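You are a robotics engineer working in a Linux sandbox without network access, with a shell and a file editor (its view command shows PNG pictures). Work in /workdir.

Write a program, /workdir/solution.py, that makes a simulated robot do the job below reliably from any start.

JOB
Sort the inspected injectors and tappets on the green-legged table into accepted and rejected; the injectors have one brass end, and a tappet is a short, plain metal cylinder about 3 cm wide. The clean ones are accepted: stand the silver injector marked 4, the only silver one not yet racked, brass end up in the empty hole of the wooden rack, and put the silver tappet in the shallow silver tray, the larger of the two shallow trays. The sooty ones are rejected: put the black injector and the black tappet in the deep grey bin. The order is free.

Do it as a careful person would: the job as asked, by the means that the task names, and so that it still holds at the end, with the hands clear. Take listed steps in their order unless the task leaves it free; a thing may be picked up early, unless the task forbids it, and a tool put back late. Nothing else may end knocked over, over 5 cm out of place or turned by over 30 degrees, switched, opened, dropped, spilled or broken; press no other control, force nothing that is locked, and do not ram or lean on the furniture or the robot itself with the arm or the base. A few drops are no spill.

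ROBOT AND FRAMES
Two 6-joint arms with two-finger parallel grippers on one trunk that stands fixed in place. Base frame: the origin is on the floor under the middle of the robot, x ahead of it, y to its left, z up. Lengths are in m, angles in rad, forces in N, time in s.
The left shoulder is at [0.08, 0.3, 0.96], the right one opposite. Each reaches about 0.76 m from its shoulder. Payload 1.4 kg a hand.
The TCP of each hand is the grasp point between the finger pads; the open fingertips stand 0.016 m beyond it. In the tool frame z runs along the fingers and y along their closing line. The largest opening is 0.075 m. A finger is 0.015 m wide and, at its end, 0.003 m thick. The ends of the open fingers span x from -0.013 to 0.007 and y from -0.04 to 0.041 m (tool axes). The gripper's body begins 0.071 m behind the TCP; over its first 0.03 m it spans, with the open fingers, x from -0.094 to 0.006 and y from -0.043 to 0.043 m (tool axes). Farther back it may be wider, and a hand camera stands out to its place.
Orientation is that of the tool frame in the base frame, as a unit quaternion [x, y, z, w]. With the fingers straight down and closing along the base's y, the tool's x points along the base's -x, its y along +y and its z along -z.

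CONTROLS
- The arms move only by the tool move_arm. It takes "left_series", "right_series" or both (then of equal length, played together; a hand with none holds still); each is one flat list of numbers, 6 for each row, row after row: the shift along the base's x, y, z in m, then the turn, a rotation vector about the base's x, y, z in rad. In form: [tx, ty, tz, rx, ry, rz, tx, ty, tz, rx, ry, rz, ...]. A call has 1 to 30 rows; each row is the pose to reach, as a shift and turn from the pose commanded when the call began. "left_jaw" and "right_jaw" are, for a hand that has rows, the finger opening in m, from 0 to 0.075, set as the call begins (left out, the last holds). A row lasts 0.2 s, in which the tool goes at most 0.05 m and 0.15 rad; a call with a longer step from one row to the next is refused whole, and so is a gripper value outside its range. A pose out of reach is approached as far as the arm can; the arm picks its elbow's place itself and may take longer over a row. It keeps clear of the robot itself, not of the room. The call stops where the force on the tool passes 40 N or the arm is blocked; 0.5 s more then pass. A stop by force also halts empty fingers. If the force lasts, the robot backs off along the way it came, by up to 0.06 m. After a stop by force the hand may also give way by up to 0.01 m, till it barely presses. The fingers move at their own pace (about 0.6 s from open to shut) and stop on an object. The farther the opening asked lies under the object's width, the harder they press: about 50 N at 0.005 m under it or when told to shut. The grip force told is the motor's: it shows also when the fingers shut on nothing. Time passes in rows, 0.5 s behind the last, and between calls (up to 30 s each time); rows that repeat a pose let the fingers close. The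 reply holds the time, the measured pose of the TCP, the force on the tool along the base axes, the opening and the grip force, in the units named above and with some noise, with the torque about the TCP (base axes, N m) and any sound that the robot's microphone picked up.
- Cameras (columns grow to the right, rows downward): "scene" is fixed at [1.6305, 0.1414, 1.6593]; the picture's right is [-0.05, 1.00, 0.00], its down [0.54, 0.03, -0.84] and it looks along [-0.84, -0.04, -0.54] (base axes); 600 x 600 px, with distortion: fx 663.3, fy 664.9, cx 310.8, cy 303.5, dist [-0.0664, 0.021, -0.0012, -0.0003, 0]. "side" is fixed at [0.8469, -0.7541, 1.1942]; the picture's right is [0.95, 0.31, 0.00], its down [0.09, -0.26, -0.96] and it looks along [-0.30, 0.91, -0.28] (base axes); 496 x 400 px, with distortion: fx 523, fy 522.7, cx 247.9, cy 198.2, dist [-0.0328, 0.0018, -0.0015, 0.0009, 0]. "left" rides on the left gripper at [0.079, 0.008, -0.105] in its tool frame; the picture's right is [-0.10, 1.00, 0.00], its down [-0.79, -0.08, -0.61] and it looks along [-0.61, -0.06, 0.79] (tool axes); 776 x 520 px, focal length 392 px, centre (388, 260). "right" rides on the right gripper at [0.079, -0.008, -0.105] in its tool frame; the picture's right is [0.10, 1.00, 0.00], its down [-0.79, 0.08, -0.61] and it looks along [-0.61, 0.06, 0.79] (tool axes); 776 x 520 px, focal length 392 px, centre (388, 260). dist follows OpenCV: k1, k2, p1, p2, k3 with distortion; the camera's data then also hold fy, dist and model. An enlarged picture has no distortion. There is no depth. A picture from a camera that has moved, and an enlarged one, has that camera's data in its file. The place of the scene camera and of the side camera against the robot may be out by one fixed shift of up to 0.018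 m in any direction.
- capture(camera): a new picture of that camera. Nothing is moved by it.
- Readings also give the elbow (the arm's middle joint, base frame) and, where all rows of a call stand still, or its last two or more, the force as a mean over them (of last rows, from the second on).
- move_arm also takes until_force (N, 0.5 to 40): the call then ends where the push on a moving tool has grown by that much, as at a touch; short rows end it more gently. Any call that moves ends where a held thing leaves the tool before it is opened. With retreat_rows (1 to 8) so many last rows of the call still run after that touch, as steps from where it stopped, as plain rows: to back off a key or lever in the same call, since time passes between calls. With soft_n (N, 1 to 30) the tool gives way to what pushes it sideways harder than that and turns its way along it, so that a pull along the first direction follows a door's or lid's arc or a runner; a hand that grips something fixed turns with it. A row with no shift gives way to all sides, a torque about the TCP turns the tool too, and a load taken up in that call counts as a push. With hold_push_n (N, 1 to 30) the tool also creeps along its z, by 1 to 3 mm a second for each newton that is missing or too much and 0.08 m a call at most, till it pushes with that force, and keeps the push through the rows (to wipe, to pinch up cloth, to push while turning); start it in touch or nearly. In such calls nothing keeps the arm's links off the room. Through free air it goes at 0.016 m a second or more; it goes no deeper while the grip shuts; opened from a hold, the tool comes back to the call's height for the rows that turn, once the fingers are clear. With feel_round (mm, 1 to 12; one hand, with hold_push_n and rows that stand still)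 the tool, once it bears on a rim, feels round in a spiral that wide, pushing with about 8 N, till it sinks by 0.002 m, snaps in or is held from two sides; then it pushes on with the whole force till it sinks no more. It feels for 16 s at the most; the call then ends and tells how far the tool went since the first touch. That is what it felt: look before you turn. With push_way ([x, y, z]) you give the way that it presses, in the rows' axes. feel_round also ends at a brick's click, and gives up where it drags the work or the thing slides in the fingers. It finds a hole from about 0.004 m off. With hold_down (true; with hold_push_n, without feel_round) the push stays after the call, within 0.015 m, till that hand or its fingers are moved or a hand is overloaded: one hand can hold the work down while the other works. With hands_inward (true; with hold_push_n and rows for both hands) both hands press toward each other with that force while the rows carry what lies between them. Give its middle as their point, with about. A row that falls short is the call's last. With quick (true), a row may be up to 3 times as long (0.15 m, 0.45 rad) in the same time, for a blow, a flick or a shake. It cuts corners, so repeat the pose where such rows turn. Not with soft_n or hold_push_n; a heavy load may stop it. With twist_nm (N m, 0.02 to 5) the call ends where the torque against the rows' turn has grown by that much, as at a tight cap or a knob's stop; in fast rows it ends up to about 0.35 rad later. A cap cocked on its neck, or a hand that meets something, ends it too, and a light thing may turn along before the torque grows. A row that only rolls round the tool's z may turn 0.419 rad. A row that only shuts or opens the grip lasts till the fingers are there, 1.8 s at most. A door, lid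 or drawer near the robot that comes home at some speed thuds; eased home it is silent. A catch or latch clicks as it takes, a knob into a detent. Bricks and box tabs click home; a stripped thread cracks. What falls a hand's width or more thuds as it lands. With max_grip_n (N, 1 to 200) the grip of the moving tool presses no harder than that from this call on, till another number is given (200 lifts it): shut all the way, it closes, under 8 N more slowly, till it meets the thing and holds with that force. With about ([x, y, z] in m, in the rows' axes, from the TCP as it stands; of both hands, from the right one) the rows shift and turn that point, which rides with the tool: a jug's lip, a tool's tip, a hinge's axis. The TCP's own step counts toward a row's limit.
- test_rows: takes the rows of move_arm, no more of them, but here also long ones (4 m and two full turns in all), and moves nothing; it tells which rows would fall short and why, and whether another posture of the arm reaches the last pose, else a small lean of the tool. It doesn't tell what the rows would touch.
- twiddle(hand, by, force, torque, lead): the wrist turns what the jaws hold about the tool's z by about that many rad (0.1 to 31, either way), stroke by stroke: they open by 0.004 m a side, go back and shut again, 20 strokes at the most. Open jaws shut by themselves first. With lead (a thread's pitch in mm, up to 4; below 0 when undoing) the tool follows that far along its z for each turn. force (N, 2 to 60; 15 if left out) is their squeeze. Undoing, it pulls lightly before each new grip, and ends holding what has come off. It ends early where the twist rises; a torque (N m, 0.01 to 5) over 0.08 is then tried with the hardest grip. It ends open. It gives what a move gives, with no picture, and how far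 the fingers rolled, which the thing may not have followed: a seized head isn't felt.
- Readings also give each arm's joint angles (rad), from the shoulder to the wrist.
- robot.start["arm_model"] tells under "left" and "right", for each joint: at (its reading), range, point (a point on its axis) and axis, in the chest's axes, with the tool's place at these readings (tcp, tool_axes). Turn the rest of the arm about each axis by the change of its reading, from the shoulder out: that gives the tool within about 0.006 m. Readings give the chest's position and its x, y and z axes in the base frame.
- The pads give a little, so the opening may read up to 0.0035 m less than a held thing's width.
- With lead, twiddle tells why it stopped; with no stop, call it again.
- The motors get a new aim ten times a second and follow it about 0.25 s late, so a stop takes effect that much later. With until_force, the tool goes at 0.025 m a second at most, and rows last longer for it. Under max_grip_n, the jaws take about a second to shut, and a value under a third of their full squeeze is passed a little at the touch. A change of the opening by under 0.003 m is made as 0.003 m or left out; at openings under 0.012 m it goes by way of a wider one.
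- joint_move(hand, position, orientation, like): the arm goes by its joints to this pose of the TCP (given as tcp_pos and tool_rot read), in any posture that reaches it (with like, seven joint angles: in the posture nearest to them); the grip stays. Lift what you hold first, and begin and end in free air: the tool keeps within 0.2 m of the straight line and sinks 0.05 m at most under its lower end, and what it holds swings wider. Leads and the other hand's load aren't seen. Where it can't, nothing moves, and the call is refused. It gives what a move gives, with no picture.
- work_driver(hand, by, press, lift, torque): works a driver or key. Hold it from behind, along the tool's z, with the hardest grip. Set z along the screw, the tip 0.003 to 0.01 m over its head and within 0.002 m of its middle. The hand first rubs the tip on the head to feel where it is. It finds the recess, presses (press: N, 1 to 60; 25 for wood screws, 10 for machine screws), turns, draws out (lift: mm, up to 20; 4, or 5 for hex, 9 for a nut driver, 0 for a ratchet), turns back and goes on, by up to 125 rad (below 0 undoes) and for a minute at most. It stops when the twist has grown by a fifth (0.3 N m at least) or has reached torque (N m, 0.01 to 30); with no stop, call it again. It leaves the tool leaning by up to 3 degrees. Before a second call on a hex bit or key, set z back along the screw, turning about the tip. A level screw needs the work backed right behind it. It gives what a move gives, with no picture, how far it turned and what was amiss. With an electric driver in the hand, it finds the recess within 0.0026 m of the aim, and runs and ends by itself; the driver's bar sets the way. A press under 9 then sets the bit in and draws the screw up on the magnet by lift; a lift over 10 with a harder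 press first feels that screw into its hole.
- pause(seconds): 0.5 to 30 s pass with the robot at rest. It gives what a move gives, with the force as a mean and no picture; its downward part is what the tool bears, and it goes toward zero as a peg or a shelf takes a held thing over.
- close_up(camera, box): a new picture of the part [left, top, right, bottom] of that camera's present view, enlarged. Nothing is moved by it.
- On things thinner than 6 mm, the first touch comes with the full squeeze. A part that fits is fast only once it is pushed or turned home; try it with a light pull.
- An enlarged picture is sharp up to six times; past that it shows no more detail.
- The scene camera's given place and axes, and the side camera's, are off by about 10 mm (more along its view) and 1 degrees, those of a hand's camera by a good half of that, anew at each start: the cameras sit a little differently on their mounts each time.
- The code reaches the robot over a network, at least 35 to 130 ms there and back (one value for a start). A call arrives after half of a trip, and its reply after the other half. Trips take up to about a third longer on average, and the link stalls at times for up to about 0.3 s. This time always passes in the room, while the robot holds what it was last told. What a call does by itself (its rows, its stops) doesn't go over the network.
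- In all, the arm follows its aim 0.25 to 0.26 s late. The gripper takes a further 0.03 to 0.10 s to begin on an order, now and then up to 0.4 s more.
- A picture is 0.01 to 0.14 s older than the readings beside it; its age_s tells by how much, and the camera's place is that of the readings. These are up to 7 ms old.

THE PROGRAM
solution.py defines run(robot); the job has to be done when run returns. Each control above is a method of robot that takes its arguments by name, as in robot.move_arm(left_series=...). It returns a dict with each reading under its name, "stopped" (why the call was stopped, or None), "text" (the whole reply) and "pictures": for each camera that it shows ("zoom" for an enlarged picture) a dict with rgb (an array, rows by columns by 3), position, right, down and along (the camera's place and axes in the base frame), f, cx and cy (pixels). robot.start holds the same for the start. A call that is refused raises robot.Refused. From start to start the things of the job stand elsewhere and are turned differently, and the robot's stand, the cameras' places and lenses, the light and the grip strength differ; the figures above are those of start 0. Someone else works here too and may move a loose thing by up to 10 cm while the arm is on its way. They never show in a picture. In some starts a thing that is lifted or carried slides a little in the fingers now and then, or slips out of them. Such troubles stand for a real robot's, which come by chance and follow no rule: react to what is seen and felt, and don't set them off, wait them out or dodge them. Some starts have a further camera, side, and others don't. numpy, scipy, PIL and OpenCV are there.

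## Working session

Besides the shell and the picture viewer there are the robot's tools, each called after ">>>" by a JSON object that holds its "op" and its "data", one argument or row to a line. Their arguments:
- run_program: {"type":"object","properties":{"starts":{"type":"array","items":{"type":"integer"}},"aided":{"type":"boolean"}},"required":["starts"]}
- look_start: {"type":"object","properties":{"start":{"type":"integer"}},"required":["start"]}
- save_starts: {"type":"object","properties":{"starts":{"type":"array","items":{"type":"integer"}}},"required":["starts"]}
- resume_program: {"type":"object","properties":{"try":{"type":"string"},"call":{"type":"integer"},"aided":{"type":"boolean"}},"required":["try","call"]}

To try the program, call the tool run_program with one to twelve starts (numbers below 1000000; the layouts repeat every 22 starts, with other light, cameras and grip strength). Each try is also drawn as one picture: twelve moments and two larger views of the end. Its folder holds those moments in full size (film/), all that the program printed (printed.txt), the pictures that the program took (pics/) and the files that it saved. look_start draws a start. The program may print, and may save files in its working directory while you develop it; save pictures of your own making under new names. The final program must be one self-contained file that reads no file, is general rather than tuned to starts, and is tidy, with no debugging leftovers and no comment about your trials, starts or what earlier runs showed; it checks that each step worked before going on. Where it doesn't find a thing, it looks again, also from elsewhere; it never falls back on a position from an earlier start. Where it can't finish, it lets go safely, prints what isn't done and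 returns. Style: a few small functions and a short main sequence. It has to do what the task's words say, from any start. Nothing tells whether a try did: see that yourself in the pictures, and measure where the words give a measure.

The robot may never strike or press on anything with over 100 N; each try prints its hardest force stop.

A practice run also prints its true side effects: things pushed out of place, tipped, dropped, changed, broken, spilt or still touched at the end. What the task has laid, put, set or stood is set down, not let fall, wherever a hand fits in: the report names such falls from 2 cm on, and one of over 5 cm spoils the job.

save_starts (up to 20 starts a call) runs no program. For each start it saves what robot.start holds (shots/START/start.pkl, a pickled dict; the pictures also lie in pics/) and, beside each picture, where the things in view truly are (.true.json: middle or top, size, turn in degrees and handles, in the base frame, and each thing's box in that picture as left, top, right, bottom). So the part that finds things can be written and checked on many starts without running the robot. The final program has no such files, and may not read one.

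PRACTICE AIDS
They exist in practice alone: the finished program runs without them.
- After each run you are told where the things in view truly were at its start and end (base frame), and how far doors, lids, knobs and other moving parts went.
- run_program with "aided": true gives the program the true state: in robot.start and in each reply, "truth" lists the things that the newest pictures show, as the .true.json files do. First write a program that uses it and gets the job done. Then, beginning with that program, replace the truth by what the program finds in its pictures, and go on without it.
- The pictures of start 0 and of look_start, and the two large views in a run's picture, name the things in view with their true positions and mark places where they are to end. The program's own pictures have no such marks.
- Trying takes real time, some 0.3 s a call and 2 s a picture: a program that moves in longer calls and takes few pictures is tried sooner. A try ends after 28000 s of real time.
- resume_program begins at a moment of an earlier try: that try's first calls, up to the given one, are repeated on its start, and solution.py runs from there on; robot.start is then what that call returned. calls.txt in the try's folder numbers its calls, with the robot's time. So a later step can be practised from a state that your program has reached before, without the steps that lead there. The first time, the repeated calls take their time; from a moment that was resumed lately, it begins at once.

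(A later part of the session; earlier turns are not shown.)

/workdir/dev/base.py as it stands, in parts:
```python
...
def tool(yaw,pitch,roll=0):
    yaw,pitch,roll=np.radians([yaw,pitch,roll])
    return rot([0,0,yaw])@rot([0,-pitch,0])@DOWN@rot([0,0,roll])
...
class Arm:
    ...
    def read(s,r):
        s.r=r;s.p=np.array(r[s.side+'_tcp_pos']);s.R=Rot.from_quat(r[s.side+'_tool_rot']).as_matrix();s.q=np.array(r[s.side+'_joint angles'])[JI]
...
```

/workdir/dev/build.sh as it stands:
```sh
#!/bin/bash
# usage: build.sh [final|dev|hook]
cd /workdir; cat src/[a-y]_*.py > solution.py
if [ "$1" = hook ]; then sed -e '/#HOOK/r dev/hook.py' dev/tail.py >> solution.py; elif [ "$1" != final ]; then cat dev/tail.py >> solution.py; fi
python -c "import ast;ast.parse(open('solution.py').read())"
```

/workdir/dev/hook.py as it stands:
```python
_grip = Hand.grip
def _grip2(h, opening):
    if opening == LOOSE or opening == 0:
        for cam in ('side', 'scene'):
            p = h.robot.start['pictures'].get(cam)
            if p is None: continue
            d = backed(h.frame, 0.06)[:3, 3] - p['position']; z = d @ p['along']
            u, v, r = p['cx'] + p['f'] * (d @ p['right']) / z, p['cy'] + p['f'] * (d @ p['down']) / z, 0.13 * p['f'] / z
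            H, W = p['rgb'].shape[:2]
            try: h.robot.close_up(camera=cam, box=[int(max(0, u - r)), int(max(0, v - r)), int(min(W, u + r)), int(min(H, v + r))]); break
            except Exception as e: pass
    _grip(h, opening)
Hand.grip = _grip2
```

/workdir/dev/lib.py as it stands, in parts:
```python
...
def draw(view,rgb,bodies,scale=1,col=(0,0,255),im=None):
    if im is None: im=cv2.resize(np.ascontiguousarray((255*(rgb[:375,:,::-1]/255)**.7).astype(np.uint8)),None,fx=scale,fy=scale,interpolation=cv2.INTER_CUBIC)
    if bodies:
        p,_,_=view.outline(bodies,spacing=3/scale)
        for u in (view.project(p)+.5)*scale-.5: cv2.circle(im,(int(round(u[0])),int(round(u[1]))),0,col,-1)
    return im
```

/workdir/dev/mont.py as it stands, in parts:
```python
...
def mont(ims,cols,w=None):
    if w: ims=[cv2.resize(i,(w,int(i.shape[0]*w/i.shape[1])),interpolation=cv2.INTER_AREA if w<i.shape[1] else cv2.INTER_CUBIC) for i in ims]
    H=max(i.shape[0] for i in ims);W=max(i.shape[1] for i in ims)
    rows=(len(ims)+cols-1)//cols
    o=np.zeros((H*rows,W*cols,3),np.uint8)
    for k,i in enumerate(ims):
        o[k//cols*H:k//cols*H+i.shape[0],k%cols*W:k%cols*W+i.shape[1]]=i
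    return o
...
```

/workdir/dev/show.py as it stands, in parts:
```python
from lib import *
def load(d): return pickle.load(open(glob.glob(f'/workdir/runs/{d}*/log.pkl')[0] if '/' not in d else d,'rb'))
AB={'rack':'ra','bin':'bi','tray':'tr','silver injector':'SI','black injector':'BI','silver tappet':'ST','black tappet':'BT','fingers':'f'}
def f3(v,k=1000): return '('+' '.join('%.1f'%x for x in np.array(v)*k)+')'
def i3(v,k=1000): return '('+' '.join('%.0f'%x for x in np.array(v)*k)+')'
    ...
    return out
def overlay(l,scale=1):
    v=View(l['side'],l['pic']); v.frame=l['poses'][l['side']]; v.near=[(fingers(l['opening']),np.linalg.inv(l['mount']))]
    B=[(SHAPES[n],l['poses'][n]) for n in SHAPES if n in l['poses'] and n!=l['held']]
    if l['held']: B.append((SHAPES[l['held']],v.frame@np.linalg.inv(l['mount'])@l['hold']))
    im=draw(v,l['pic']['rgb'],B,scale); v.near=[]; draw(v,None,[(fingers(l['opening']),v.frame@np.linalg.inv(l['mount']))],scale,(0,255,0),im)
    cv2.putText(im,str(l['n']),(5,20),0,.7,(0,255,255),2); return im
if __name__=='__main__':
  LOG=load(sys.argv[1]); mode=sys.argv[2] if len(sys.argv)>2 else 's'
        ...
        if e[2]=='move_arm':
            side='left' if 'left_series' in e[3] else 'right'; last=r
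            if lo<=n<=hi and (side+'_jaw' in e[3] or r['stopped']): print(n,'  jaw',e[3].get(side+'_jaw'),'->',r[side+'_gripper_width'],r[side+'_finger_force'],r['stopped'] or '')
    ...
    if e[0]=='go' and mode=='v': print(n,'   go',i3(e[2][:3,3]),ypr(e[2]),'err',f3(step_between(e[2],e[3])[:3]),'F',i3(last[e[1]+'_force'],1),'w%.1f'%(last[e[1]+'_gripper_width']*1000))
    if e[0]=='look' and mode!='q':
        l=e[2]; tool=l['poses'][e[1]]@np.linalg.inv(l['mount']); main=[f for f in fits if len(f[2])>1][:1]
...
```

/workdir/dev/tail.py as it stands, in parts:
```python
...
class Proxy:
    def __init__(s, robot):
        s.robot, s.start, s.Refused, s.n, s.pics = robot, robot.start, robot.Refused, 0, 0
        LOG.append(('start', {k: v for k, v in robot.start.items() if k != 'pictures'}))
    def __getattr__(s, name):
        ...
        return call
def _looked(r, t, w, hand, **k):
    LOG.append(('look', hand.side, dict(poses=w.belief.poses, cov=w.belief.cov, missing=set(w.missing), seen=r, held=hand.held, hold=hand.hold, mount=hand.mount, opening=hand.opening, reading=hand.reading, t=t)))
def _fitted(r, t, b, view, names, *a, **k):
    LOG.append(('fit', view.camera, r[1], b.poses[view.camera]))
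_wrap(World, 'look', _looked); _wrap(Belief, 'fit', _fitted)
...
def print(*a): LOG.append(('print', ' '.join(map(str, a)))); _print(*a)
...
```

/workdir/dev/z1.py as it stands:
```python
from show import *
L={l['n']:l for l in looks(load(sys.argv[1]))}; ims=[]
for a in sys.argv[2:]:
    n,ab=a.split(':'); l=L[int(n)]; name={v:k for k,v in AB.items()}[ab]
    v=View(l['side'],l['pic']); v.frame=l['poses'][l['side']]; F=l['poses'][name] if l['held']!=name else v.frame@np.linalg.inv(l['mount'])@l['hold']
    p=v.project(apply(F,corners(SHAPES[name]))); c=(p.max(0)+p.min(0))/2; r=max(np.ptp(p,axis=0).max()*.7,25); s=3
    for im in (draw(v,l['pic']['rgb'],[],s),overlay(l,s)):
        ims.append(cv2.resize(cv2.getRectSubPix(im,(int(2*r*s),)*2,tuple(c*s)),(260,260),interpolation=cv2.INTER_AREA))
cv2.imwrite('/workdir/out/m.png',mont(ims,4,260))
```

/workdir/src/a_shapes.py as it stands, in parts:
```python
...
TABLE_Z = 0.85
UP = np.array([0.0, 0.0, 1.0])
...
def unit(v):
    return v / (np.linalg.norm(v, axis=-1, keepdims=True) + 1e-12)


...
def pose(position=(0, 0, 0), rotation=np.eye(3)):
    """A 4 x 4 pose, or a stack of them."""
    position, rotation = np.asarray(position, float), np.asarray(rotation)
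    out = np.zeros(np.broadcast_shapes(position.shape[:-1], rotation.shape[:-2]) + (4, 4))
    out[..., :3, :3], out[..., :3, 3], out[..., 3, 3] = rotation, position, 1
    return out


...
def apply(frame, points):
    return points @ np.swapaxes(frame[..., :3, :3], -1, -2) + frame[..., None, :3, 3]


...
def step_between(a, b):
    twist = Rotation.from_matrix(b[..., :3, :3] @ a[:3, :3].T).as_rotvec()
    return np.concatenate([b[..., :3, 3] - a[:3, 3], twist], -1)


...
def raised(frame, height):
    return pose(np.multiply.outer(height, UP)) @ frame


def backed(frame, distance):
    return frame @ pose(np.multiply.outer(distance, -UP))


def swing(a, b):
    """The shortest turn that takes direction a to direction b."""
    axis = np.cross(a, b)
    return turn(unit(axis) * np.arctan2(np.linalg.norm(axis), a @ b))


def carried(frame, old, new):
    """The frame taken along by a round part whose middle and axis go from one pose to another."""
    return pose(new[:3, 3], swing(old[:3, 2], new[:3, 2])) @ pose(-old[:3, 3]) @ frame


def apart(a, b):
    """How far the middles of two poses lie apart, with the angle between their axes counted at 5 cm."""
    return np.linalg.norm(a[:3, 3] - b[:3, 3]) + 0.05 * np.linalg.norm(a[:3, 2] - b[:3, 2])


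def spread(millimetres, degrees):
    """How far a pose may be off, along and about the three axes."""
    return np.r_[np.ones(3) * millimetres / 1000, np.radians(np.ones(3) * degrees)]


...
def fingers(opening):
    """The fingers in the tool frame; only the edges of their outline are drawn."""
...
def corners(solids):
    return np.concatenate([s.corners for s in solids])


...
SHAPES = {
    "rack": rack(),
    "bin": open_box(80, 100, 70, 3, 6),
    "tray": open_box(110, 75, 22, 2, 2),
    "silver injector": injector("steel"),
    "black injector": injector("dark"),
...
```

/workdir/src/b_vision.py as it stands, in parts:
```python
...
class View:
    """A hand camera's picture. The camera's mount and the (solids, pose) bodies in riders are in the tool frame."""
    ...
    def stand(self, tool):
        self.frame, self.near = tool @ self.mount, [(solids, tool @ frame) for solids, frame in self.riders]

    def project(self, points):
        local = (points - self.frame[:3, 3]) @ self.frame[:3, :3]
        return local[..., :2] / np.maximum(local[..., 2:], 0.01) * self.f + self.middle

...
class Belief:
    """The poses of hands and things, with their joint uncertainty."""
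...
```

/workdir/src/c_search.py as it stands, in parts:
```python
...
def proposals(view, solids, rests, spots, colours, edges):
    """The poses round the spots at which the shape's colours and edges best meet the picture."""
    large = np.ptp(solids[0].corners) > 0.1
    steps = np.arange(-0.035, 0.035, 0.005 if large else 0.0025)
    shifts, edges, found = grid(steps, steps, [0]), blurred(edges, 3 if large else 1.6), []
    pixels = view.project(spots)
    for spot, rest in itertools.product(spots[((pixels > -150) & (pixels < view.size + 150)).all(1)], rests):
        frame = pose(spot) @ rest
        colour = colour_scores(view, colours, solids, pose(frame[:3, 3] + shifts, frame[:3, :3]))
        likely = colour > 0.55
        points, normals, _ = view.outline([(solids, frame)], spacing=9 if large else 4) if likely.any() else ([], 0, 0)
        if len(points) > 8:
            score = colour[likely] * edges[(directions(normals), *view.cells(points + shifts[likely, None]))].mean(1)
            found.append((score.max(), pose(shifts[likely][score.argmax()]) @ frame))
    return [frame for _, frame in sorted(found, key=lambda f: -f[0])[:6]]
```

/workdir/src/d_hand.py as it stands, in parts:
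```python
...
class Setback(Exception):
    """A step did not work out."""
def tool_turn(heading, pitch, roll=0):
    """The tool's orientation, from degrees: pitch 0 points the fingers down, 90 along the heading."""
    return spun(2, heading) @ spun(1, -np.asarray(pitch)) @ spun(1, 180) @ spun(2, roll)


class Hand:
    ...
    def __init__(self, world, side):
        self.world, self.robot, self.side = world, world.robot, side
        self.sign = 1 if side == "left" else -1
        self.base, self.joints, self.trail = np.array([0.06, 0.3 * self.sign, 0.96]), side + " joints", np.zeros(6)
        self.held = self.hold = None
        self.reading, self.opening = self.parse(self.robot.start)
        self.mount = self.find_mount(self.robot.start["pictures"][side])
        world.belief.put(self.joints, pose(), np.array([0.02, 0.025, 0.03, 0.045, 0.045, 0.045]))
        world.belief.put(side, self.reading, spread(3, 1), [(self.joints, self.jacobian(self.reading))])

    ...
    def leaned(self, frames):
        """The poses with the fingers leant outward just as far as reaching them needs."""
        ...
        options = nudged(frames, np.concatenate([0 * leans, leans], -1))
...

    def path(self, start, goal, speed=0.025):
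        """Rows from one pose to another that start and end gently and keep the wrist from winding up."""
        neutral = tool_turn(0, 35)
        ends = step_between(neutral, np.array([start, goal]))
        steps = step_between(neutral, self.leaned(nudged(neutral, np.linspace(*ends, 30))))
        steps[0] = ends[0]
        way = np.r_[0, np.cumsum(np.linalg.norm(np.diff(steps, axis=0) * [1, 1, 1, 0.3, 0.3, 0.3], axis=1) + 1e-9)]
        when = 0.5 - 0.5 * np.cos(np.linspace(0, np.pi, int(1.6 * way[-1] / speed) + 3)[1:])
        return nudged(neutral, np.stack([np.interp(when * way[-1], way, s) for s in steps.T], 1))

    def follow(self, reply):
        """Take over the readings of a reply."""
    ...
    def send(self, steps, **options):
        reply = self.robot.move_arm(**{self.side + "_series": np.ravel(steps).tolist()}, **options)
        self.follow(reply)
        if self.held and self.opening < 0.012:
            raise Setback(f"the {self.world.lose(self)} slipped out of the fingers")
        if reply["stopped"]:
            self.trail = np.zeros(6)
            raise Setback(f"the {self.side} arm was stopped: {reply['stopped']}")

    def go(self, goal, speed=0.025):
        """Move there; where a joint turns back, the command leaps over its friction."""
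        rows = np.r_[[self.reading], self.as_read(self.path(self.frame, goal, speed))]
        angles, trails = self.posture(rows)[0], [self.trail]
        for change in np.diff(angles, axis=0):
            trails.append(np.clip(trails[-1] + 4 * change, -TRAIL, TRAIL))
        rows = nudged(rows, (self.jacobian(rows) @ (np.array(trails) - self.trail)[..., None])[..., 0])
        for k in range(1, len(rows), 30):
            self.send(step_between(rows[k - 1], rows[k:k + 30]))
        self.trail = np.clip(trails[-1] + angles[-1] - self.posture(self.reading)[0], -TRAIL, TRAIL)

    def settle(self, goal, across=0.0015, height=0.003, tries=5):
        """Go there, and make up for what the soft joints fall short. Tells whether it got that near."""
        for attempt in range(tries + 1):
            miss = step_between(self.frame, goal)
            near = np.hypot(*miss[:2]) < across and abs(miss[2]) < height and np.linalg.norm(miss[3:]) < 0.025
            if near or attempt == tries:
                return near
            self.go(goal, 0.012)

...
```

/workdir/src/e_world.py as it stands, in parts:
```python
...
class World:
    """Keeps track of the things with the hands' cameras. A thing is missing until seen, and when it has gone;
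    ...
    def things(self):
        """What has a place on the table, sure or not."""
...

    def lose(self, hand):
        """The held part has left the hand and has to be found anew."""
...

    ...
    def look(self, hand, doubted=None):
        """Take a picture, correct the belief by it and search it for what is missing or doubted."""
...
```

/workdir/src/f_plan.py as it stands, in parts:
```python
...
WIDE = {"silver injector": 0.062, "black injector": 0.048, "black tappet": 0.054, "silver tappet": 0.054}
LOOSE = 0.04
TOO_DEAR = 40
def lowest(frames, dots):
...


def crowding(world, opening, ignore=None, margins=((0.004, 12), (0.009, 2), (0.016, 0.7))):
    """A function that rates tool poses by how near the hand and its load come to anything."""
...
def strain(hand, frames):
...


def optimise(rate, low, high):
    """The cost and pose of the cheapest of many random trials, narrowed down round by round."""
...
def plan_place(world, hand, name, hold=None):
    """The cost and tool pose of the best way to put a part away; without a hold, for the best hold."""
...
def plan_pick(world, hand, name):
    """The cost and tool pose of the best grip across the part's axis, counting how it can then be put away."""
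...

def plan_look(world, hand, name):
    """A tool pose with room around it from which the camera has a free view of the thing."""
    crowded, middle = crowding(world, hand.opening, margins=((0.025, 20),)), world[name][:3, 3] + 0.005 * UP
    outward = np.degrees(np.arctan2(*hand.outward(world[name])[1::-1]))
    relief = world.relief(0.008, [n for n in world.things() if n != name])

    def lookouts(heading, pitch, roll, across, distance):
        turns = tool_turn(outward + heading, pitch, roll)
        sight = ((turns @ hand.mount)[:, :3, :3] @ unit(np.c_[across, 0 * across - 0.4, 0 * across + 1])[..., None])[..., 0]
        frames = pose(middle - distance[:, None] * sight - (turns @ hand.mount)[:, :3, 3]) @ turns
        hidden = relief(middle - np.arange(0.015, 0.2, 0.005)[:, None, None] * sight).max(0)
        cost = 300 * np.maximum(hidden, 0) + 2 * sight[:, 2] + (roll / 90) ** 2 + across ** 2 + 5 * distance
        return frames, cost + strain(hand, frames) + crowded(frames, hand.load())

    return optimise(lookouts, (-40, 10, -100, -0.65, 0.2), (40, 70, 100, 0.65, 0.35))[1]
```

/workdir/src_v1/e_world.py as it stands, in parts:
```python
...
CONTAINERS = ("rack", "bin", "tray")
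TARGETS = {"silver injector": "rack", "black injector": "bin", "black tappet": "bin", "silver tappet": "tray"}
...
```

```bash
cd /workdir && python - <<'E'
def sub(path, old, new, count=1):
    s=open(path).read(); assert old in s,(path,old); open(path,'w').write(s.replace(old,new,count))
D='src/d_hand.py'
sub(D,'def path(self, start, goal, speed=0.025):','def path(self, start, goal):')
sub(D,'int(1.6 * way[-1] / speed) + 3)','int(way[-1] / 0.015 + 3.7))')
sub(D,'def go(self, goal, speed=0.025):','def go(self, goal):')
sub(D,'self.path(self.frame, goal, speed)','self.path(self.frame, goal)')
sub(D,'self.go(goal, 0.012)','self.go(goal)')
sub(D,'np.linalg.norm(miss[3:]) < 0.025','np.linalg.norm(miss[3:]) < 0.02 + 3 * across')
F='src/f_plan.py'
s=open(F).read(); a=s.index('def plan_look')
s=s[:a]+'''def plan_look(world, hand, name):
    """A tool pose other than the present one, with room around it, that gives a free view of the thing."""
    crowded = crowding(world, hand.opening, margins=((0.025, 20),))
    middle = apply(world[name], corners(SHAPES[name])).mean(0) + 0.008 * UP
    outward = np.degrees(np.arctan2(*hand.outward(world[name])[1::-1]))
    relief = world.relief(0.008, [n for n in world.things() if n != name])

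    def lookouts(heading, pitch, roll, across, distance):
        turns = tool_turn(outward + heading, pitch, roll)
        sight = ((turns @ hand.mount)[:, :3, :3] @ unit(np.c_[across, 0 * across - 0.33, 0 * across + 1])[..., None])[..., 0]
        frames = pose(middle - distance[:, None] * sight - (turns @ hand.mount)[:, :3, 3]) @ turns
        hidden = relief(middle - np.arange(0.015, 0.2, 0.005)[:, None, None] * sight).max(0)
        cost = 300 * np.maximum(hidden, 0) + 2 * sight[:, 2] + (roll / 90) ** 2 + across ** 2 + 5 * distance
        cost += np.maximum(1 - np.linalg.norm(step_between(hand.frame @ hand.mount, frames @ hand.mount)[:, :3], axis=1) / 0.06, 0)
        return frames, cost + strain(hand, frames) + crowded(frames, hand.load())

    return optimise(lookouts, (-40, 10, -100, -0.65, 0.2), (40, 70, 100, 0.65, 0.35))[1]
'''
open(F,'w').write(s)
E
cat > src/g_job.py <<'E'


# ---------------------------------------------------------------- steps

LOOKOUTS = [  # x, y to the hand's own side, z, heading toward that side, pitch
    (0.40, 0.21, 1.09, 0, 23), (0.48, 0.13, 1.09, -10, 38), (0.44, 0.36, 1.08, 5, 30), (0.36, 0.1, 1.06, -10, 12)]


def lookout(hand, k=0):
    x, y, z, heading, pitch = LOOKOUTS[k]
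    return pose((x, hand.sign * y, z)) @ tool_turn(hand.sign * heading, pitch)


def travel(world, hand, goal):
    """Go to the goal, or as near above it as there is ample room, passing over whatever is in the way."""
    crowded, load = crowding(world, hand.opening, margins=((0.022, 1),)), hand.load()

    def free(frames):
        return crowded(frames, load).max() == 0 and lowest(frames, np.r_[load, [0.016 * UP]]).min() > TABLE_Z + 0.02

    def lifted(frame, height=0):
        frames = hand.leaned(raised(frame, max(height - frame[2, 3], 0) + np.arange(0, 0.2, 0.01)))
        return next((f for f in frames if free(f[None])), frames[-1])

    for height in np.arange(TABLE_Z, 1.13, 0.015):
        ends = lifted(hand.frame, height), lifted(goal, height)
        if free(hand.path(*ends)):
            break
    for frame in (*ends, lifted(goal)):
        if not hand.settle(frame, 0.01, 0.008, 3) and apart(hand.frame, frame) > 0.025:
            raise Setback(f"the {hand.side} arm does not get to its place")


def survey(world, names):
    """Look over the table from one place after another until the named things are all found."""
    for k in range(len(LOOKOUTS)):
        for hand in world.hands * 2:
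            if world.missing.isdisjoint(names):
                return
            travel(world, hand, lookout(hand, k))
            world.look(hand)
        world.tumbled |= world.missing & set(TARGETS)


def choose(world, names):
    """The part to do next, with the hand and the grip: the first that is easy, else the easiest."""
    plans = [(TOO_DEAR, None, None, None)]
    for name in names:
        if world.missing.isdisjoint([name, TARGETS[name]]) and plans[0][0] > 8:
            plans += [(*plan_pick(world, hand, name), hand, name) for hand in world.hands]
            plans.sort(key=lambda plan: plan[0])
    _, grip, hand, name = plans[0]
    if hand is None:
        raise Setback("not found, or out of both hands' reach: " + ", ".join(names))
    return hand, name, grip


def pick(world, hand, name, grip):
    """Close in on the part, looking at each stage, then grip and lift it."""
    planned = world[name]
    hand.grip(WIDE[name])
    travel(world, hand, raised(backed(grip, 0.1), 0.02))
    for distance, across, height in ((0.055, 0.005, 0.005), (0.022, 0.003, 0.004), (0, 0.002, 0.003), (0, 0.002, 0.003)):
        world.look(hand, doubted=name if name in world.tumbled and distance > 0.05 else None)
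        if name in world.missing or apart(world[name], planned) > 0.02:
            raise Setback(f"the {name} is not where it was")
        hand.settle(backed(carried(grip, planned, world[name]), distance), across, height)
    hand.grip(0)
    if not 0.021 < hand.opening < 0.034:
        hand.grip(WIDE[name])
        world.tumbled.add(name)
        raise Setback(f"the fingers did not close on the {name}")
    hold = np.linalg.inv(hand.frame) @ world[name]
    hand.held = name
    hand.hold = pose(hold[:3, 3] * [1, 0, 1], swing(hold[:3, 2], unit(hold[:3, 2] * [1, 0, 1])) @ hold[:3, :3])
    hand.settle(raised(hand.frame, 0.03), 0.01, 0.012, 2)
    world.look(hand)


def lower_into_hole(hand, sighted):
    """First the nozzle goes in, which has ample play; then the body, which has little."""
    for height, across in ((0.058, 0.003), (0.033, 0.0015), (0.027, 0.001)):
        hand.settle(sighted(height), across)
    seat = sighted(0)
    hand.settle(raised(seat, 0.025), 0.001)
    hand.settle(raised(seat, 0.008), 0.003, 0.005, 2)
    if hand.frame[2, 3] - seat[2, 3] > 0.015:
        hand.send(np.zeros((2, 6)), hold_push_n=5, feel_round=5, push_way=[0, 0, -1])
    if not hand.settle(raised(hand.frame, seat[2, 3] - hand.frame[2, 3]), 0.006, 0.003, 4):
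        if hand.frame[2, 3] - seat[2, 3] > 0.008:
            raise Setback("the injector does not go into the hole")


def put(world, hand):
    """Bring the held part to its container, looking at each stage, set it down and see that it is there."""
    name, target, hold = hand.held, TARGETS[hand.held], hand.hold
    survey(world, [target])
    cost, planned = plan_place(world, hand, name, hold)
    within = np.linalg.inv(world[target]) @ planned

    def sighted(height):
        world.look(hand)
        goal = world[target] @ within
        if target in world.missing or apart(goal, planned) > 0.02:
            raise Setback(f"the {target} is not where it was")
        if apart(hand.hold, hold) > 0.006:
            raise Setback(f"the {name} has slid in the fingers")
        return raised(carried(goal, goal @ hand.hold, goal @ hold), height)

    travel(world, hand, raised(planned, 0.08))
    if target == "rack":
        lower_into_hole(hand, sighted)
    else:
        hand.settle(sighted(0.04), 0.003, 0.006)
        hand.settle(sighted(0), 0.003, 0.003)
    resting = hand.frame @ hand.hold
    world.lose(hand)
    world.belief.put(name, resting, spread(4, 8))
    hand.grip(LOOSE)
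    hand.settle(raised(hand.frame, 0.05), 0.01, 0.012, 2)
    for _ in range(3):
        if name in world.missing:
            travel(world, hand, plan_look(world, hand, name))
            world.look(hand)


def fetch(world, names):
    """Find the parts and pick one up, with the other hand out of the way. Returns the hand that has it."""
    survey(world, [*CONTAINERS, *names])
    hand, name, grip = choose(world, names)
    for other in world.hands:
        if other is not hand:
            travel(world, other, lookout(other))
    pick(world, hand, name, grip)
    return hand


def run(robot):
    world = World(robot)
    for hand in world.hands:
        hand.go(raised(hand.frame, 0.1))
    for _ in range(14):
        todo = [name for name in TARGETS if name not in world.stowed]
        if not todo:
            break
        try:
            put(world, next((hand for hand in world.hands if hand.held), None) or fetch(world, todo))
        except Setback as setback:
            print(setback)
            for hand in world.hands:
                if not hand.held and hand.opening < 0.02:
                    hand.grip(LOOSE)
    for hand in world.hands:
        travel(world, hand, lookout(hand))
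    for name in TARGETS:
        print(f"{name}: {'in the' if name in world.stowed else 'NOT DONE, not seen in the'} {TARGETS[name]}")
E
python - <<'E'
def sub(path, old, new, count=1):
    s=open(path).read(); assert old in s,(path,old); open(path,'w').write(s.replace(old,new,count))
T='/workdir/dev/tail.py'
sub(T,'def _looked(r, t, w, hand, **k):','def _looked(r, t, w, hand, *a, **k):')
sub(T,'seen=r,','stowed=set(w.stowed), v=2,')
sub(T,"view.camera, r[1], b.poses[view.camera]","view.side, r[1], b.poses[view.side]")
S='/workdir/dev/show.py'
s=open(S).read(); a=s.index('def overlay'); b=s.index("if __name__")
s=s[:a]+'''def view_of(l):
    v=View(l['side'],l['pic'],l['mount'],[(fingers(l['opening']),pose())]); v.stand(l['poses'][l['side']]); return v
def overlay(l,scale=1):
    v=view_of(l); tool=l['poses'][l['side']]
    B=[(SHAPES[n],l['poses'][n]) for n in SHAPES if n in l['poses'] and n!=l['held']]
    if l['held']: B.append((SHAPES[l['held']],tool@l['hold']))
    im=draw(v,l['pic']['rgb'],B,scale); near,v.near=v.near,[]; draw(v,None,near,scale,(0,255,0),im)
    cv2.putText(im,str(l['n']),(5,20),0,.7,(0,255,255),2); return im
def line(n,e,fits):
    l=e[2]; tool=l['poses'][e[1]]; main=[f for f in fits if len(f[2])>1][:1]
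    s=' '.join('%s%d/%d'%(AB[k],v[0]*100,v[1]) for f in main for k,v in f[2].items() if v[1]>5)
    d=step_between(main[0][3],tool) if main else np.zeros(6)
    h=' hold%s a%.1f m%s/%d'%(f3(l['hold'][:3,3]),np.degrees(np.arctan2(l['hold'][0,2],l['hold'][2,2])),','.join('%d'%(f[2][l['held']][0]*100) for f in fits[:3]),fits[0][2][l['held']][1]) if l['held'] else ''
    print(n,e[1][0],i3(tool[:3,3]),'d%s %.1f'%(i3(d[:3]),np.degrees(np.linalg.norm(d[3:]))),s+h,'MISS '+','.join(AB[k] for k in l['missing']) if l['missing'] else '')
'''+s[b:]
a=s.index("    if e[0]=='look' and mode!='q':")
s=s[:a]+"    if e[0]=='look' and mode!='q': line(n,e,fits)\n"
open(S,'w').write(s)
sub('/workdir/dev/z1.py',"v=View(l['side'],l['pic']); v.frame=l['poses'][l['side']]; F=l['poses'][name] if l['held']!=name else v.frame@np.linalg.inv(l['mount'])@l['hold']","v=view_of(l); F=l['poses'][name] if l['held']!=name else l['poses'][l['side']]@l['hold']")
E
cat > dev/rp.py <<'E'
"replay the estimator on a logged run: rp.py RUN lo hi"
from show import *
import lib
def replay(d,lo=0,hi=9999,verbose=True,each=None):
    LOG=load(d); st=dict(LOG[0][1]); s=int(glob.glob(f'/workdir/runs/{d}*')[0].split('start')[-1])
    st['pictures']=dict(pickle.load(open(f'/workdir/shots/{s}/start.pkl','rb'))['pictures']) if 'pics' not in st else {c:{**p,'rgb':cv2.imdecode(p['png'],1)} for c,p in st['pics'].items()}
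    class R:
        start=st
        def capture(s,camera): return {'pictures':{camera:s.pic}}
    r=R(); W=World(r); H={h.side:h for h in W.hands}; fits=[]; fit0=Belief.fit; out=[]
    def fit(b,view,names,*a,**k):
        x=fit0(b,view,names,*a,**k); fits.append(('fit',view.side,x[1],b.poses[view.side])); return x
    Belief.fit=fit; name=None
    for e in LOG:
        if e[0]=='call' and e[1]=='pick': name=e[2][2]
        if e[0]!='robot': continue
        if e[1]>hi: break
        if e[2]=='move_arm':
            h=H['left' if 'left_series' in e[3] else 'right']; jaw=e[3].get(h.side+'_jaw')
            if h.held and jaw: F=h.frame@h.hold; W.belief.put(W.lose(h),F,spread(4,8))
            h.follow(e[4])
            if h.held and h.opening<.012: W.lose(h)
            if jaw==0 and .021<h.opening<.034 and name in W.belief.poses:
                hold=np.linalg.inv(h.frame)@W[name]; h.held=name; h.hold=pose(hold[:3,3]*[1,0,1],swing(hold[:3,2],unit(hold[:3,2]*[1,0,1]))@hold[:3,:3])
        if e[2]=='capture':
            h=H[e[3]['camera']]; r.pic=dict(e[4]['pictures'][h.side]); r.pic['rgb']=cv2.imdecode(r.pic['png'],1); fits.clear(); W.look(h)
            l=dict(n=e[1],side=h.side,pic=r.pic,poses=W.belief.poses,missing=set(W.missing),held=h.held,hold=h.hold,mount=h.mount,opening=h.opening); out.append(l)
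            if verbose and e[1]>=lo: line(e[1],('look',h.side,l),fits)
            if each: each(W,h,l)
    Belief.fit=fit0
    return W,out
if __name__=='__main__':
    W,out=replay(sys.argv[1],int(sys.argv[2]),int(sys.argv[3])); print({h.side:i3(step_between(pose(),W[h.joints])) for h in W.hands},W.stowed,{AB[n]:i3(W[n][:3,3])+'%.2f'%W[n][2,2] for n in W.things()})
    if len(sys.argv)>4: L={l['n']:l for l in out}; cv2.imwrite('/workdir/out/m.png',mont([overlay(L[int(n)]) for n in sys.argv[4:]],2,600))
E
python - <<'E'
def sub(path, old, new, count=1):
    s=open(path).read(); assert old in s,(path,old); open(path,'w').write(s.replace(old,new,count))
sub('/workdir/dev/tail.py',"{k: v for k, v in robot.start.items() if k != 'pictures'}))","{**{k: v for k, v in robot.start.items() if k != 'pictures'}, 'pics': {c: {**{a: b for a, b in p.items() if a != 'rgb'}, 'png': cv2.imencode('.png', p['rgb'])[1]} for c, p in robot.start.get('pictures', {}).items() if c in ('left', 'right')}}))")
E
time python dev/rp.py 007 0 140 | cut -c1-170
```

```text
4 r (405 -201 1080) d(0 0 0) 0.0  MISS BT,ST,BI,tr,SI
6 l (410 215 1099) d(9 5 9) 3.5 ra65/407 bi63/518 MISS BT
12 r (465 -144 961) d(8 -6 -6) 1.9 ra51/348 bi42/603 tr62/357 SI61/195 BI34/64 ST71/103 MISS BT
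15 r (490 -120 940) d(0 -1 1) 0.3 ra52/365 bi53/291 tr61/352 SI62/232 BI38/145 ST65/110 MISS BT
17 r (517 -106 928) d(1 -0 -0) 0.2 ra55/365 bi60/237 tr64/335 SI56/272 BI45/209 ST67/120 MISS BT
19 r (536 -96 919) d(1 -0 0) 0.1 ra55/387 bi72/260 tr64/319 SI48/303 BI45/249 ST66/131 MISS BT
24 r (531 -97 920) d(0 2 -1) 0.3 ra53/353 bi52/250 tr62/334 BI69/237 ST67/124 hold(0.6 0.7 0.1) a-110.9 m31,50,57/279 MISS BT
28 r (702 -12 1005) d(-2 1 -1) 0.6 ra51/351 bi57/168 hold(0.5 0.6 0.7) a-111.2 m46,54,54/297 MISS BT
34 r (697 -12 988) d(-0 3 0) 0.6 ra50/560 bi62/292 hold(0.5 0.6 0.7) a-111.2 m57,59,58/299 MISS BT
38 r (698 -16 959) d(1 1 -0) 0.1 ra55/830 bi57/503 hold(0.5 0.6 0.7) a-111.2 m55,59,47/270 MISS BT
44 r (696 -18 947) d(1 -2 -1) 0.1 ra53/885 bi63/486 hold(0.5 0.6 0.7) a-111.2 m53,50,47/247 MISS BT
50 r (696 -18 951) d(0 -0 1) 0.1 ra57/877 bi57/423 hold(0.5 0.6 0.7) a-111.2 m56,57,47/251 MISS BT
53 r (696 -17 937) d(-0 -1 1) 0.1 ra52/847 bi64/577 hold(0.5 0.6 0.7) a-111.2 m57,55,51/202 MISS BT
58 r (694 -18 925) d(1 -0 -0) 0.2 ra43/979 bi57/639 hold(0.5 0.6 0.7) a-111.2 m52,52,48/181 MISS BT
65 r (650 -42 1014) d(-2 -0 0) 1.0 ra46/551 bi17/103 tr64/347 SI58/155 ST60/125 MISS BT
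70 r (503 -226 968) d(-2 1 4) 0.9 ra50/261 bi55/902 tr68/261 SI46/50 BI53/162 ST72/65 MISS BT
73 r (519 -205 902) d(1 -3 2) 0.5 ra59/266 bi52/589 tr60/182 BI64/211 ST55/60 
75 r (530 -181 883) d(-1 -0 -0) 0.1 ra54/247 bi61/384 tr62/163 BI64/234 ST54/58 BT27/90 
78 r (538 -167 867) d(0 -0 0) 0.2 ra53/170 bi54/351 tr59/100 BI66/253 ST56/54 BT51/108 
86 r (526 -168 870) d(-1 0 -1) 0.3 ra55/97 bi53/308 tr58/116 ST21/14 BT32/93 hold(1.1 -0.1 2.1) a-47.4 m36,58,60/249 
90 r (727 -172 942) d(-5 0 -7) 1.2 bi67/944 hold(1.2 -0.1 2.1) a-47.3 m56,54,58/249 
92 r (730 -171 921) d(-0 0 1) 0.1 bi87/160 hold(1.2 -0.1 2.1) a-47.3 m0,0,0/0 
103 r (682 -173 979) d(6 3 4) 1.2 ra44/121 bi64/884 tr45/105 SI24/63 BI16/170 ST66/110 MISS BI
108 r (585 -344 967) d(1 2 2) 0.7 ra47/191 bi59/724 tr77/270 SI38/51 BI46/8 ST59/78 MISS BI
111 r (607 -322 903) d(1 -1 -0) 0.3 ra50/126 bi49/524 tr76/262 ST69/81 MISS BI
114 r (627 -303 881) d(-0 0 0) 0.2 ra54/82 bi43/533 tr68/258 ST71/89 MISS BI
117 r (637 -294 866) d(0 -0 0) 0.2 ra56/60 bi45/451 tr82/206 ST57/103 MISS BI
122 r (634 -294 879) d(-1 -1 -0) 0.2 ra60/88 bi39/481 tr70/241 ST68/91 hold(-57.1 0.0 74.2) a-133.5 m0,0,0/0 MISS BI
127 r (396 -208 1094) d(-2 -3 2) 0.6 ra59/417 bi60/370 tr60/151 SI50/57 ST55/113 MISS BI
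128 l (405 204 1092) d(0 -1 -0) 0.2 ra64/351 bi61/471 tr66/495 SI13/53 BI13/50 ST70/104 BT78/77 MISS BI
132 r (533 -252 952) d(-0 3 -2) 0.4 ra62/483 bi60/759 SI54/63 BT54/125 MISS BI
135 r (397 -214 1100) d(-1 -2 1) 0.6 ra60/418 bi64/401 tr59/107 SI44/59 BI16/46 ST61/114 BT64/64 MISS BI
136 l (405 204 1092) d(0 -0 -0) 0.0 ra65/353 bi60/475 tr67/497 SI14/54 BI17/50 ST69/102 BT72/76 MISS BI
140 r (530 -243 949) d(-0 2 -1) 0.4 ra59/411 bi63/759 SI57/73 BT61/129 MISS BI
{'right': '(-33 -16 15 -63 -59 -25)', 'left': '(-0 18 9 21 -10 -1)'} {'silver injector'} {'ra': '(695 56 850)1.00', 'bi': '(720 -151 850)1.00', 'tr': '(663 363 850)1.00',
real	1m55.708s
user	1m54.189s
sys	0m1.033s
```

```bash
cd /workdir && python dev/rp.py 007 200 75 4 6 15 73
```

```text
{'right': '(-36 -12 7 -50 -63 -21)', 'left': '(2 18 9 21 -5 0)'} {'silver injector'} {'ra': '(696 54 850)1.00', 'bi': '(720 -151 850)1.00', 'tr': '(663 362 850)1.00', 'SI': '(695 -16 924)1.00', 'BI': '(539 -166 864)0.08', 'ST': '(624 191 863)1.00', 'BT': '(443 49 862)1.00'}
```

View /workdir/out/m.png

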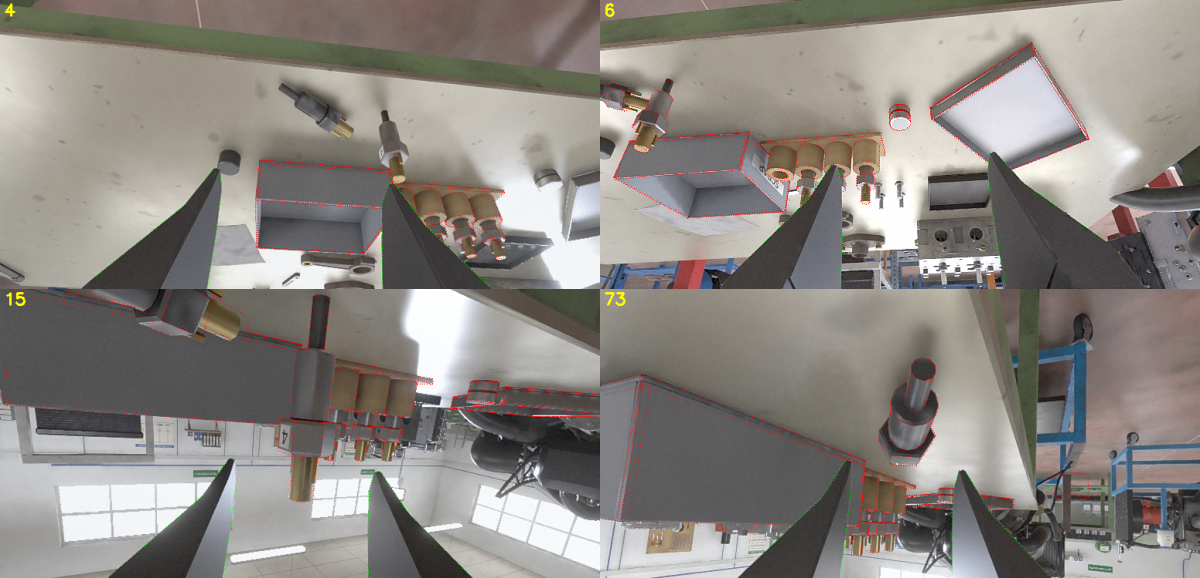

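```bash
cd /workdir && python - <<'E'
def sub(path, old, new, count=1):
    s=open(path).read(); assert old in s,(path,old); open(path,'w').write(s.replace(old,new,count))
sub('src/c_search.py','''    pixels = view.project(spots)
    for spot, rest in itertools.product(spots[((pixels > -150) & (pixels < view.size + 150)).all(1)], rests):
''','''    pixels, distance = view.project(spots), np.linalg.norm(spots - view.frame[:3, 3], axis=1)
    plain = distance < min(0.9 if large else 0.62, (view.frame[2, 3] - TABLE_Z) / 0.28)
    for spot, rest in itertools.product(spots[plain & ((pixels > -150) & (pixels < view.size + 150)).all(1)], rests):
''')
sub('src/g_job.py','doubted=name if name in world.tumbled and distance > 0.05 else None','doubted=name if distance > 0.05 else None')
E
dev/build.sh hook
```

```text
(no output)
```

>>> {"op": "run_program", "data": {
  "starts": [0,1,6,17,19,4]
}}

```text
start 0: the program ran to its end; ended at 373 s after 216 calls; force stops 0; side effects: none; picture: runs/008_start0/film.png
truly, at the start (base frame, m): diesel injector middle [0.53, -0.097, 0.902], turned -2.0 degrees; injector rack fourth hole top [0.69, -0.017, 0.855], turned -90.0 degrees; bucket tappet middle [0.616, 0.189, 0.862], turned -135.0 degrees; tappet tray middle [0.654, 0.36, 0.861], turned -141.0 degrees; sooty injector middle [0.527, -0.181, 0.864], turned 61.0 degrees; parts bin middle [0.715, -0.15, 0.885], turned -180.0 degrees; sooty tappet middle [0.633, -0.292, 0.862], turned -170.0 degrees; diesel injector middle [0.69, 0.127, 0.908], turned 180.0 degrees; diesel injector middle [0.69, 0.079, 0.908], turned -180.0 degrees; injector rack middle [0.69, 0.055, 0.875], turned -90.0 degrees; diesel injector middle [0.69, 0.031, 0.908],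 turned -180.0 degrees
truly, at the end (base frame, m): diesel injector middle [0.69, -0.016, 0.908], turned -20.0 degrees; injector rack fourth hole top [0.69, -0.017, 0.855], turned -90.0 degrees; bucket tappet middle [0.636, 0.36, 0.865], turned -39.0 degrees; tappet tray middle [0.654, 0.36, 0.861], turned -141.0 degrees; sooty injector middle [0.707, -0.16, 0.866], turned -15.0 degrees; parts bin middle [0.715, -0.15, 0.885], turned -180.0 degrees; sooty tappet middle [0.722, -0.102, 0.865], turned -63.0 degrees; diesel injector middle [0.69, 0.127, 0.908], turned 180.0 degrees; diesel injector middle [0.69, 0.079, 0.908], turned 180.0 degrees; diesel injector middle [0.69, 0.031, 0.908], turned 180.0 degrees; injector rack middle [0.69, 0.055, 0.875], turned -90.0 degrees
the silver injector slipped out of the fingers
the black tappet slipped out of the fingers
the black tappet slipped out of the fingers
silver injector: in the rack
black injector: in the bin
black tappet: in the bin
silver tappet: in the tray

start 1: the program ran to its end; ended at 233 s after 137 calls; force stops 0; side effects: none; picture: runs/008_start1/film.png
truly, at the start (base frame, m): diesel injector middle [0.603, -0.101, 0.902], turned -109.0 degrees; injector rack fourth hole top [0.69, -0.067, 0.855], turned -90.0 degrees; bucket tappet middle [0.557, 0.199, 0.862], turned -14.0 degrees; tappet tray middle [0.72, 0.23, 0.861], turned -90.0 degrees; sooty injector middle [0.538, -0.171, 0.864], turned 153.0 degrees; parts bin middle [0.715, -0.2, 0.885], turned -180.0 degrees; sooty tappet middle [0.544, -0.34, 0.862], turned -18.0 degrees; diesel injector middle [0.69, 0.077, 0.908], turned 180.0 degrees; diesel injector middle [0.69, 0.029, 0.908], turned -180.0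 degrees; diesel injector middle [0.69, -0.019, 0.908], turned -180.0 degrees; injector rack middle [0.69, 0.005, 0.875], turned -90.0 degrees
truly, at the end (base frame, m): diesel injector middle [0.689, -0.068, 0.908], turned -107.0 degrees; injector rack fourth hole top [0.69, -0.067, 0.855], turned -90.0 degrees; bucket tappet middle [0.697, 0.244, 0.865], turned -2.0 degrees; tappet tray middle [0.72, 0.23, 0.861], turned -90.0 degrees; sooty injector middle [0.716, -0.236, 0.867], turned 177.0 degrees; parts bin middle [0.715, -0.2, 0.885], turned 180.0 degrees; sooty tappet middle [0.736, -0.173, 0.865], turned -10.0 degrees; diesel injector middle [0.69, 0.077, 0.908], turned 180.0 degrees; diesel injector middle [0.69, -0.019, 0.908], turned 180.0 degrees; diesel injector middle [0.69, 0.029, 0.908], turned 180.0 degrees; injector rack middle [0.69, 0.005, 0.875], turned -90.0 degrees
the silver injector has slid in the fingers
the black tappet is not where it was
silver injector: in the rack
black injector: in the bin
black tappet: in the bin
silver tappet: in the tray

start 6: the program ran to its end; ended at 290 s after 160 calls; force stops 0; side effects: none; picture: runs/008_start6/film.png
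truly, at the start (base frame, m): diesel injector middle [0.599, 0.009, 0.902], turned 46.0 degrees; injector rack fourth hole top [0.69, 0.033, 0.855], turned -90.0 degrees; bucket tappet middle [0.626, 0.221, 0.862], turned 90.0 degrees; tappet tray middle [0.706, 0.451, 0.861], turned 84.0 degrees; sooty injector middle [0.576, -0.233, 0.864], turned -5.0 degrees; parts bin middle [0.715, -0.1, 0.885], turned -180.0 degrees; sooty tappet middle [0.661, -0.277, 0.862], turned 90.0 degrees; diesel injector middle [0.69, 0.177, 0.908], turned 180.0 degrees; diesel injector middle [0.69, 0.129, 0.908], turned -180.0 degrees; injector rack middle [0.69, 0.105, 0.875], turned -90.0 degrees; diesel injector middle [0.69, 0.081, 0.908], turned -180.0 degrees; m-ten bolt middle [0.83, 0.22, 0.868], turned -90.0 degrees; m-ten bolt middle [0.83, 0.175, 0.868], turned -90.0 degrees
truly, at the end (base frame, m): diesel injector middle [0.689, 0.032, 0.908], turned 71.0 degrees; injector rack fourth hole top [0.69, 0.033, 0.855], turned -90.0 degrees; bucket tappet middle [0.697, 0.451, 0.865], turned 113.0 degrees; tappet tray middle [0.706, 0.451, 0.861], turned 84.0 degrees; sooty injector middle [0.709, -0.123, 0.866], turned -4.0 degrees; parts bin middle [0.715, -0.1, 0.885], turned 180.0 degrees; sooty tappet middle [0.718, -0.063, 0.865], turned 101.0 degrees; diesel injector middle [0.69, 0.177, 0.908], turned 180.0 degrees; diesel injector middle [0.69, 0.129, 0.908], turned -180.0 degrees; diesel injector middle [0.69, 0.081, 0.908], turned -180.0 degrees; injector rack middle [0.69, 0.105, 0.875], turned -90.0 degrees
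silver injector: in the rack
black injector: in the bin
black tappet: in the bin
silver tappet: in the tray

start 17: the program ran to its end; ended at 238 s after 132 calls; force stops 0; side effects: none; picture: runs/008_start17/film.png
truly, at the start (base frame, m): diesel injector middle [0.597, -0.084, 0.902], turned 98.0 degrees; injector rack fourth hole top [0.69, -0.067, 0.855], turned -90.0 degrees; bucket tappet middle [0.591, 0.048, 0.862], turned -8.0 degrees; tappet tray middle [0.625, 0.335, 0.861], turned -136.0 degrees; sooty injector middle [0.545, -0.068, 0.864], turned 83.0 degrees; parts bin middle [0.715, -0.2, 0.885], turned -180.0 degrees; sooty tappet middle [0.536, -0.388, 0.862], turned 2.0 degrees; diesel injector middle [0.69, 0.077, 0.908], turned 180.0 degrees; diesel injector middle [0.69, 0.029, 0.908], turned -180.0 degrees; diesel injector middle [0.69, -0.019, 0.908], turned -180.0 degrees; injector rack middle [0.69, 0.005, 0.875], turned -90.0 degrees
truly, at the end (base frame, m): diesel injector middle [0.69, -0.067, 0.908], turned 96.0 degrees; injector rack fourth hole top [0.69, -0.067, 0.855], turned -90.0 degrees; bucket tappet middle [0.723, -0.155, 0.865], turned -82.0 degrees; tappet tray middle [0.625, 0.335, 0.861], turned -136.0 degrees; sooty injector middle [0.709, -0.215, 0.867], turned 5.0 degrees; parts bin middle [0.715, -0.2, 0.885], turned -180.0 degrees; sooty tappet middle [0.536, -0.388, 0.862], turned 2.0 degrees; diesel injector middle [0.69, 0.077, 0.908], turned 180.0 degrees; diesel injector middle [0.69, 0.029, 0.908], turned 180.0 degrees; diesel injector middle [0.69, -0.019, 0.908], turned 180.0 degrees; injector rack middle [0.69, 0.005, 0.875], turned -90.0 degrees
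the black injector has slid in the fingers
the black injector has slid in the fingers
not found, or out of both hands' reach: silver tappet
not found, or out of both hands' reach: silver tappet
not found, or out of both hands' reach: silver tappet
not found, or out of both hands' reach: silver tappet
not found, or out of both hands' reach: silver tappet
not found, or out of both hands' reach: silver tappet
not found, or out of both hands' reach: silver tappet
not found, or out of both hands' reach: silver tappet
not found, or out of both hands' reach: silver tappet
silver injector: in the rack
black injector: in the bin
black tappet: in the bin
silver tappet: NOT DONE, not seen in the tray

start 19: the program ran to its end; ended at 407 s after 120 calls; force stops 0; side effects: none; picture: runs/008_start19/film.png
truly, at the start (base frame, m): diesel injector middle [0.642, -0.096, 0.902], turned 47.0 degrees; injector rack fourth hole top [0.74, -0.067, 0.855], turned -90.0 degrees; bucket tappet middle [0.659, 0.257, 0.862], turned 147.0 degrees; tappet tray middle [0.77, 0.23, 0.861], turned -90.0 degrees; sooty injector middle [0.592, -0.245, 0.864], turned -169.0 degrees; parts bin middle [0.765, -0.2, 0.885], turned -180.0 degrees; sooty tappet middle [0.627, -0.348, 0.862], turned 155.0 degrees; diesel injector middle [0.74, 0.077, 0.908], turned 180.0 degrees; diesel injector middle [0.74, 0.029, 0.908], turned -180.0 degrees; diesel injector middle [0.74, -0.019, 0.908], turned -180.0 degrees
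truly, at the end (base frame, m): diesel injector middle [0.642, -0.096, 0.902], turned 47.0 degrees; injector rack fourth hole top [0.74, -0.067, 0.855], turned -90.0 degrees; bucket tappet middle [0.73, 0.205, 0.865], turned 137.0 degrees; tappet tray middle [0.77, 0.23, 0.861], turned -90.0 degrees; sooty injector middle [0.592, -0.245, 0.864], turned -169.0 degrees; parts bin middle [0.765, -0.2, 0.885], turned -180.0 degrees; sooty tappet middle [0.627, -0.348, 0.862], turned 155.0 degrees; diesel injector middle [0.74, 0.077, 0.908], turned 180.0 degrees; diesel injector middle [0.74, 0.029, 0.908], turned -180.0 degrees; diesel injector middle [0.74, -0.019, 0.908], turned -180.0 degrees; injector rack middle [0.74, 0.005, 0.875], turned -90.0 degrees
not found, or out of both hands' reach: silver injector, black injector, black tappet, silver tappet
the black injector is not where it was
the black injector is not where it was
not found, or out of both hands' reach: silver injector, black injector, black tappet
not found, or out of both hands' reach: silver injector, black injector, black tappet
not found, or out of both hands' reach: silver injector, black injector, black tappet
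not found, or out of both hands' reach: silver injector, black injector, black tappet
not found, or out of both hands' reach: silver injector, black injector, black tappet
not found, or out of both hands' reach: silver injector, black injector, black tappet
not found, or out of both hands' reach: silver injector, black injector, black tappet
not found, or out of both hands' reach: silver injector, black injector, black tappet
not found, or out of both hands' reach: silver injector, black injector, black tappet
not found, or out of both hands' reach: silver injector, black injector, black tappet
silver injector: NOT DONE, not seen in the rack
black injector: NOT DONE, not seen in the bin
black tappet: NOT DONE, not seen in the bin
silver tappet: in the tray

start 4: the program ran to its end; ended at 322 s after 190 calls; force stops 0; side effects: none; picture: runs/008_start4/film.png
truly, at the start (base frame, m): diesel injector middle [0.594, -0.093, 0.902], turned -2.0 degrees; injector rack fourth hole top [0.69, -0.017, 0.855], turned -90.0 degrees; bucket tappet middle [0.647, 0.204, 0.862], turned -99.0 degrees; tappet tray middle [0.672, 0.324, 0.861], turned 8.0 degrees; sooty injector middle [0.521, -0.113, 0.864], turned 78.0 degrees; parts bin middle [0.715, -0.15, 0.885], turned -180.0 degrees; sooty tappet middle [0.596, -0.337, 0.862], turned -5.0 degrees; diesel injector middle [0.69, 0.127, 0.908], turned 180.0 degrees; diesel injector middle [0.69, 0.079, 0.908], turned -180.0 degrees; injector rack middle [0.69, 0.055, 0.875], turned -90.0 degrees; diesel injector middle [0.69, 0.031, 0.908], turned -180.0 degrees
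truly, at the end (base frame, m): diesel injector middle [0.689, -0.016, 0.908], turned 2.0 degrees; injector rack fourth hole top [0.69, -0.017, 0.855], turned -90.0 degrees; bucket tappet middle [0.656, 0.324, 0.865], turned -54.0 degrees; tappet tray middle [0.672, 0.324, 0.861], turned 8.0 degrees; sooty injector middle [0.709, -0.167, 0.867], turned 0.0 degrees; parts bin middle [0.715, -0.15, 0.885], turned -180.0 degrees; sooty tappet middle [0.712, -0.105, 0.865], turned -10.0 degrees; diesel injector middle [0.69, 0.127, 0.908], turned 180.0 degrees; diesel injector middle [0.69, 0.079, 0.908], turned 180.0 degrees; diesel injector middle [0.69, 0.031, 0.908], turned 180.0 degrees; injector rack middle [0.69, 0.055, 0.875], turned -90.0 degrees
the black injector slipped out of the fingers
the black tappet is not where it was
the black tappet has slid in the fingers
silver injector: in the rack
black injector: in the bin
black tappet: in the bin
silver tappet: in the tray
```

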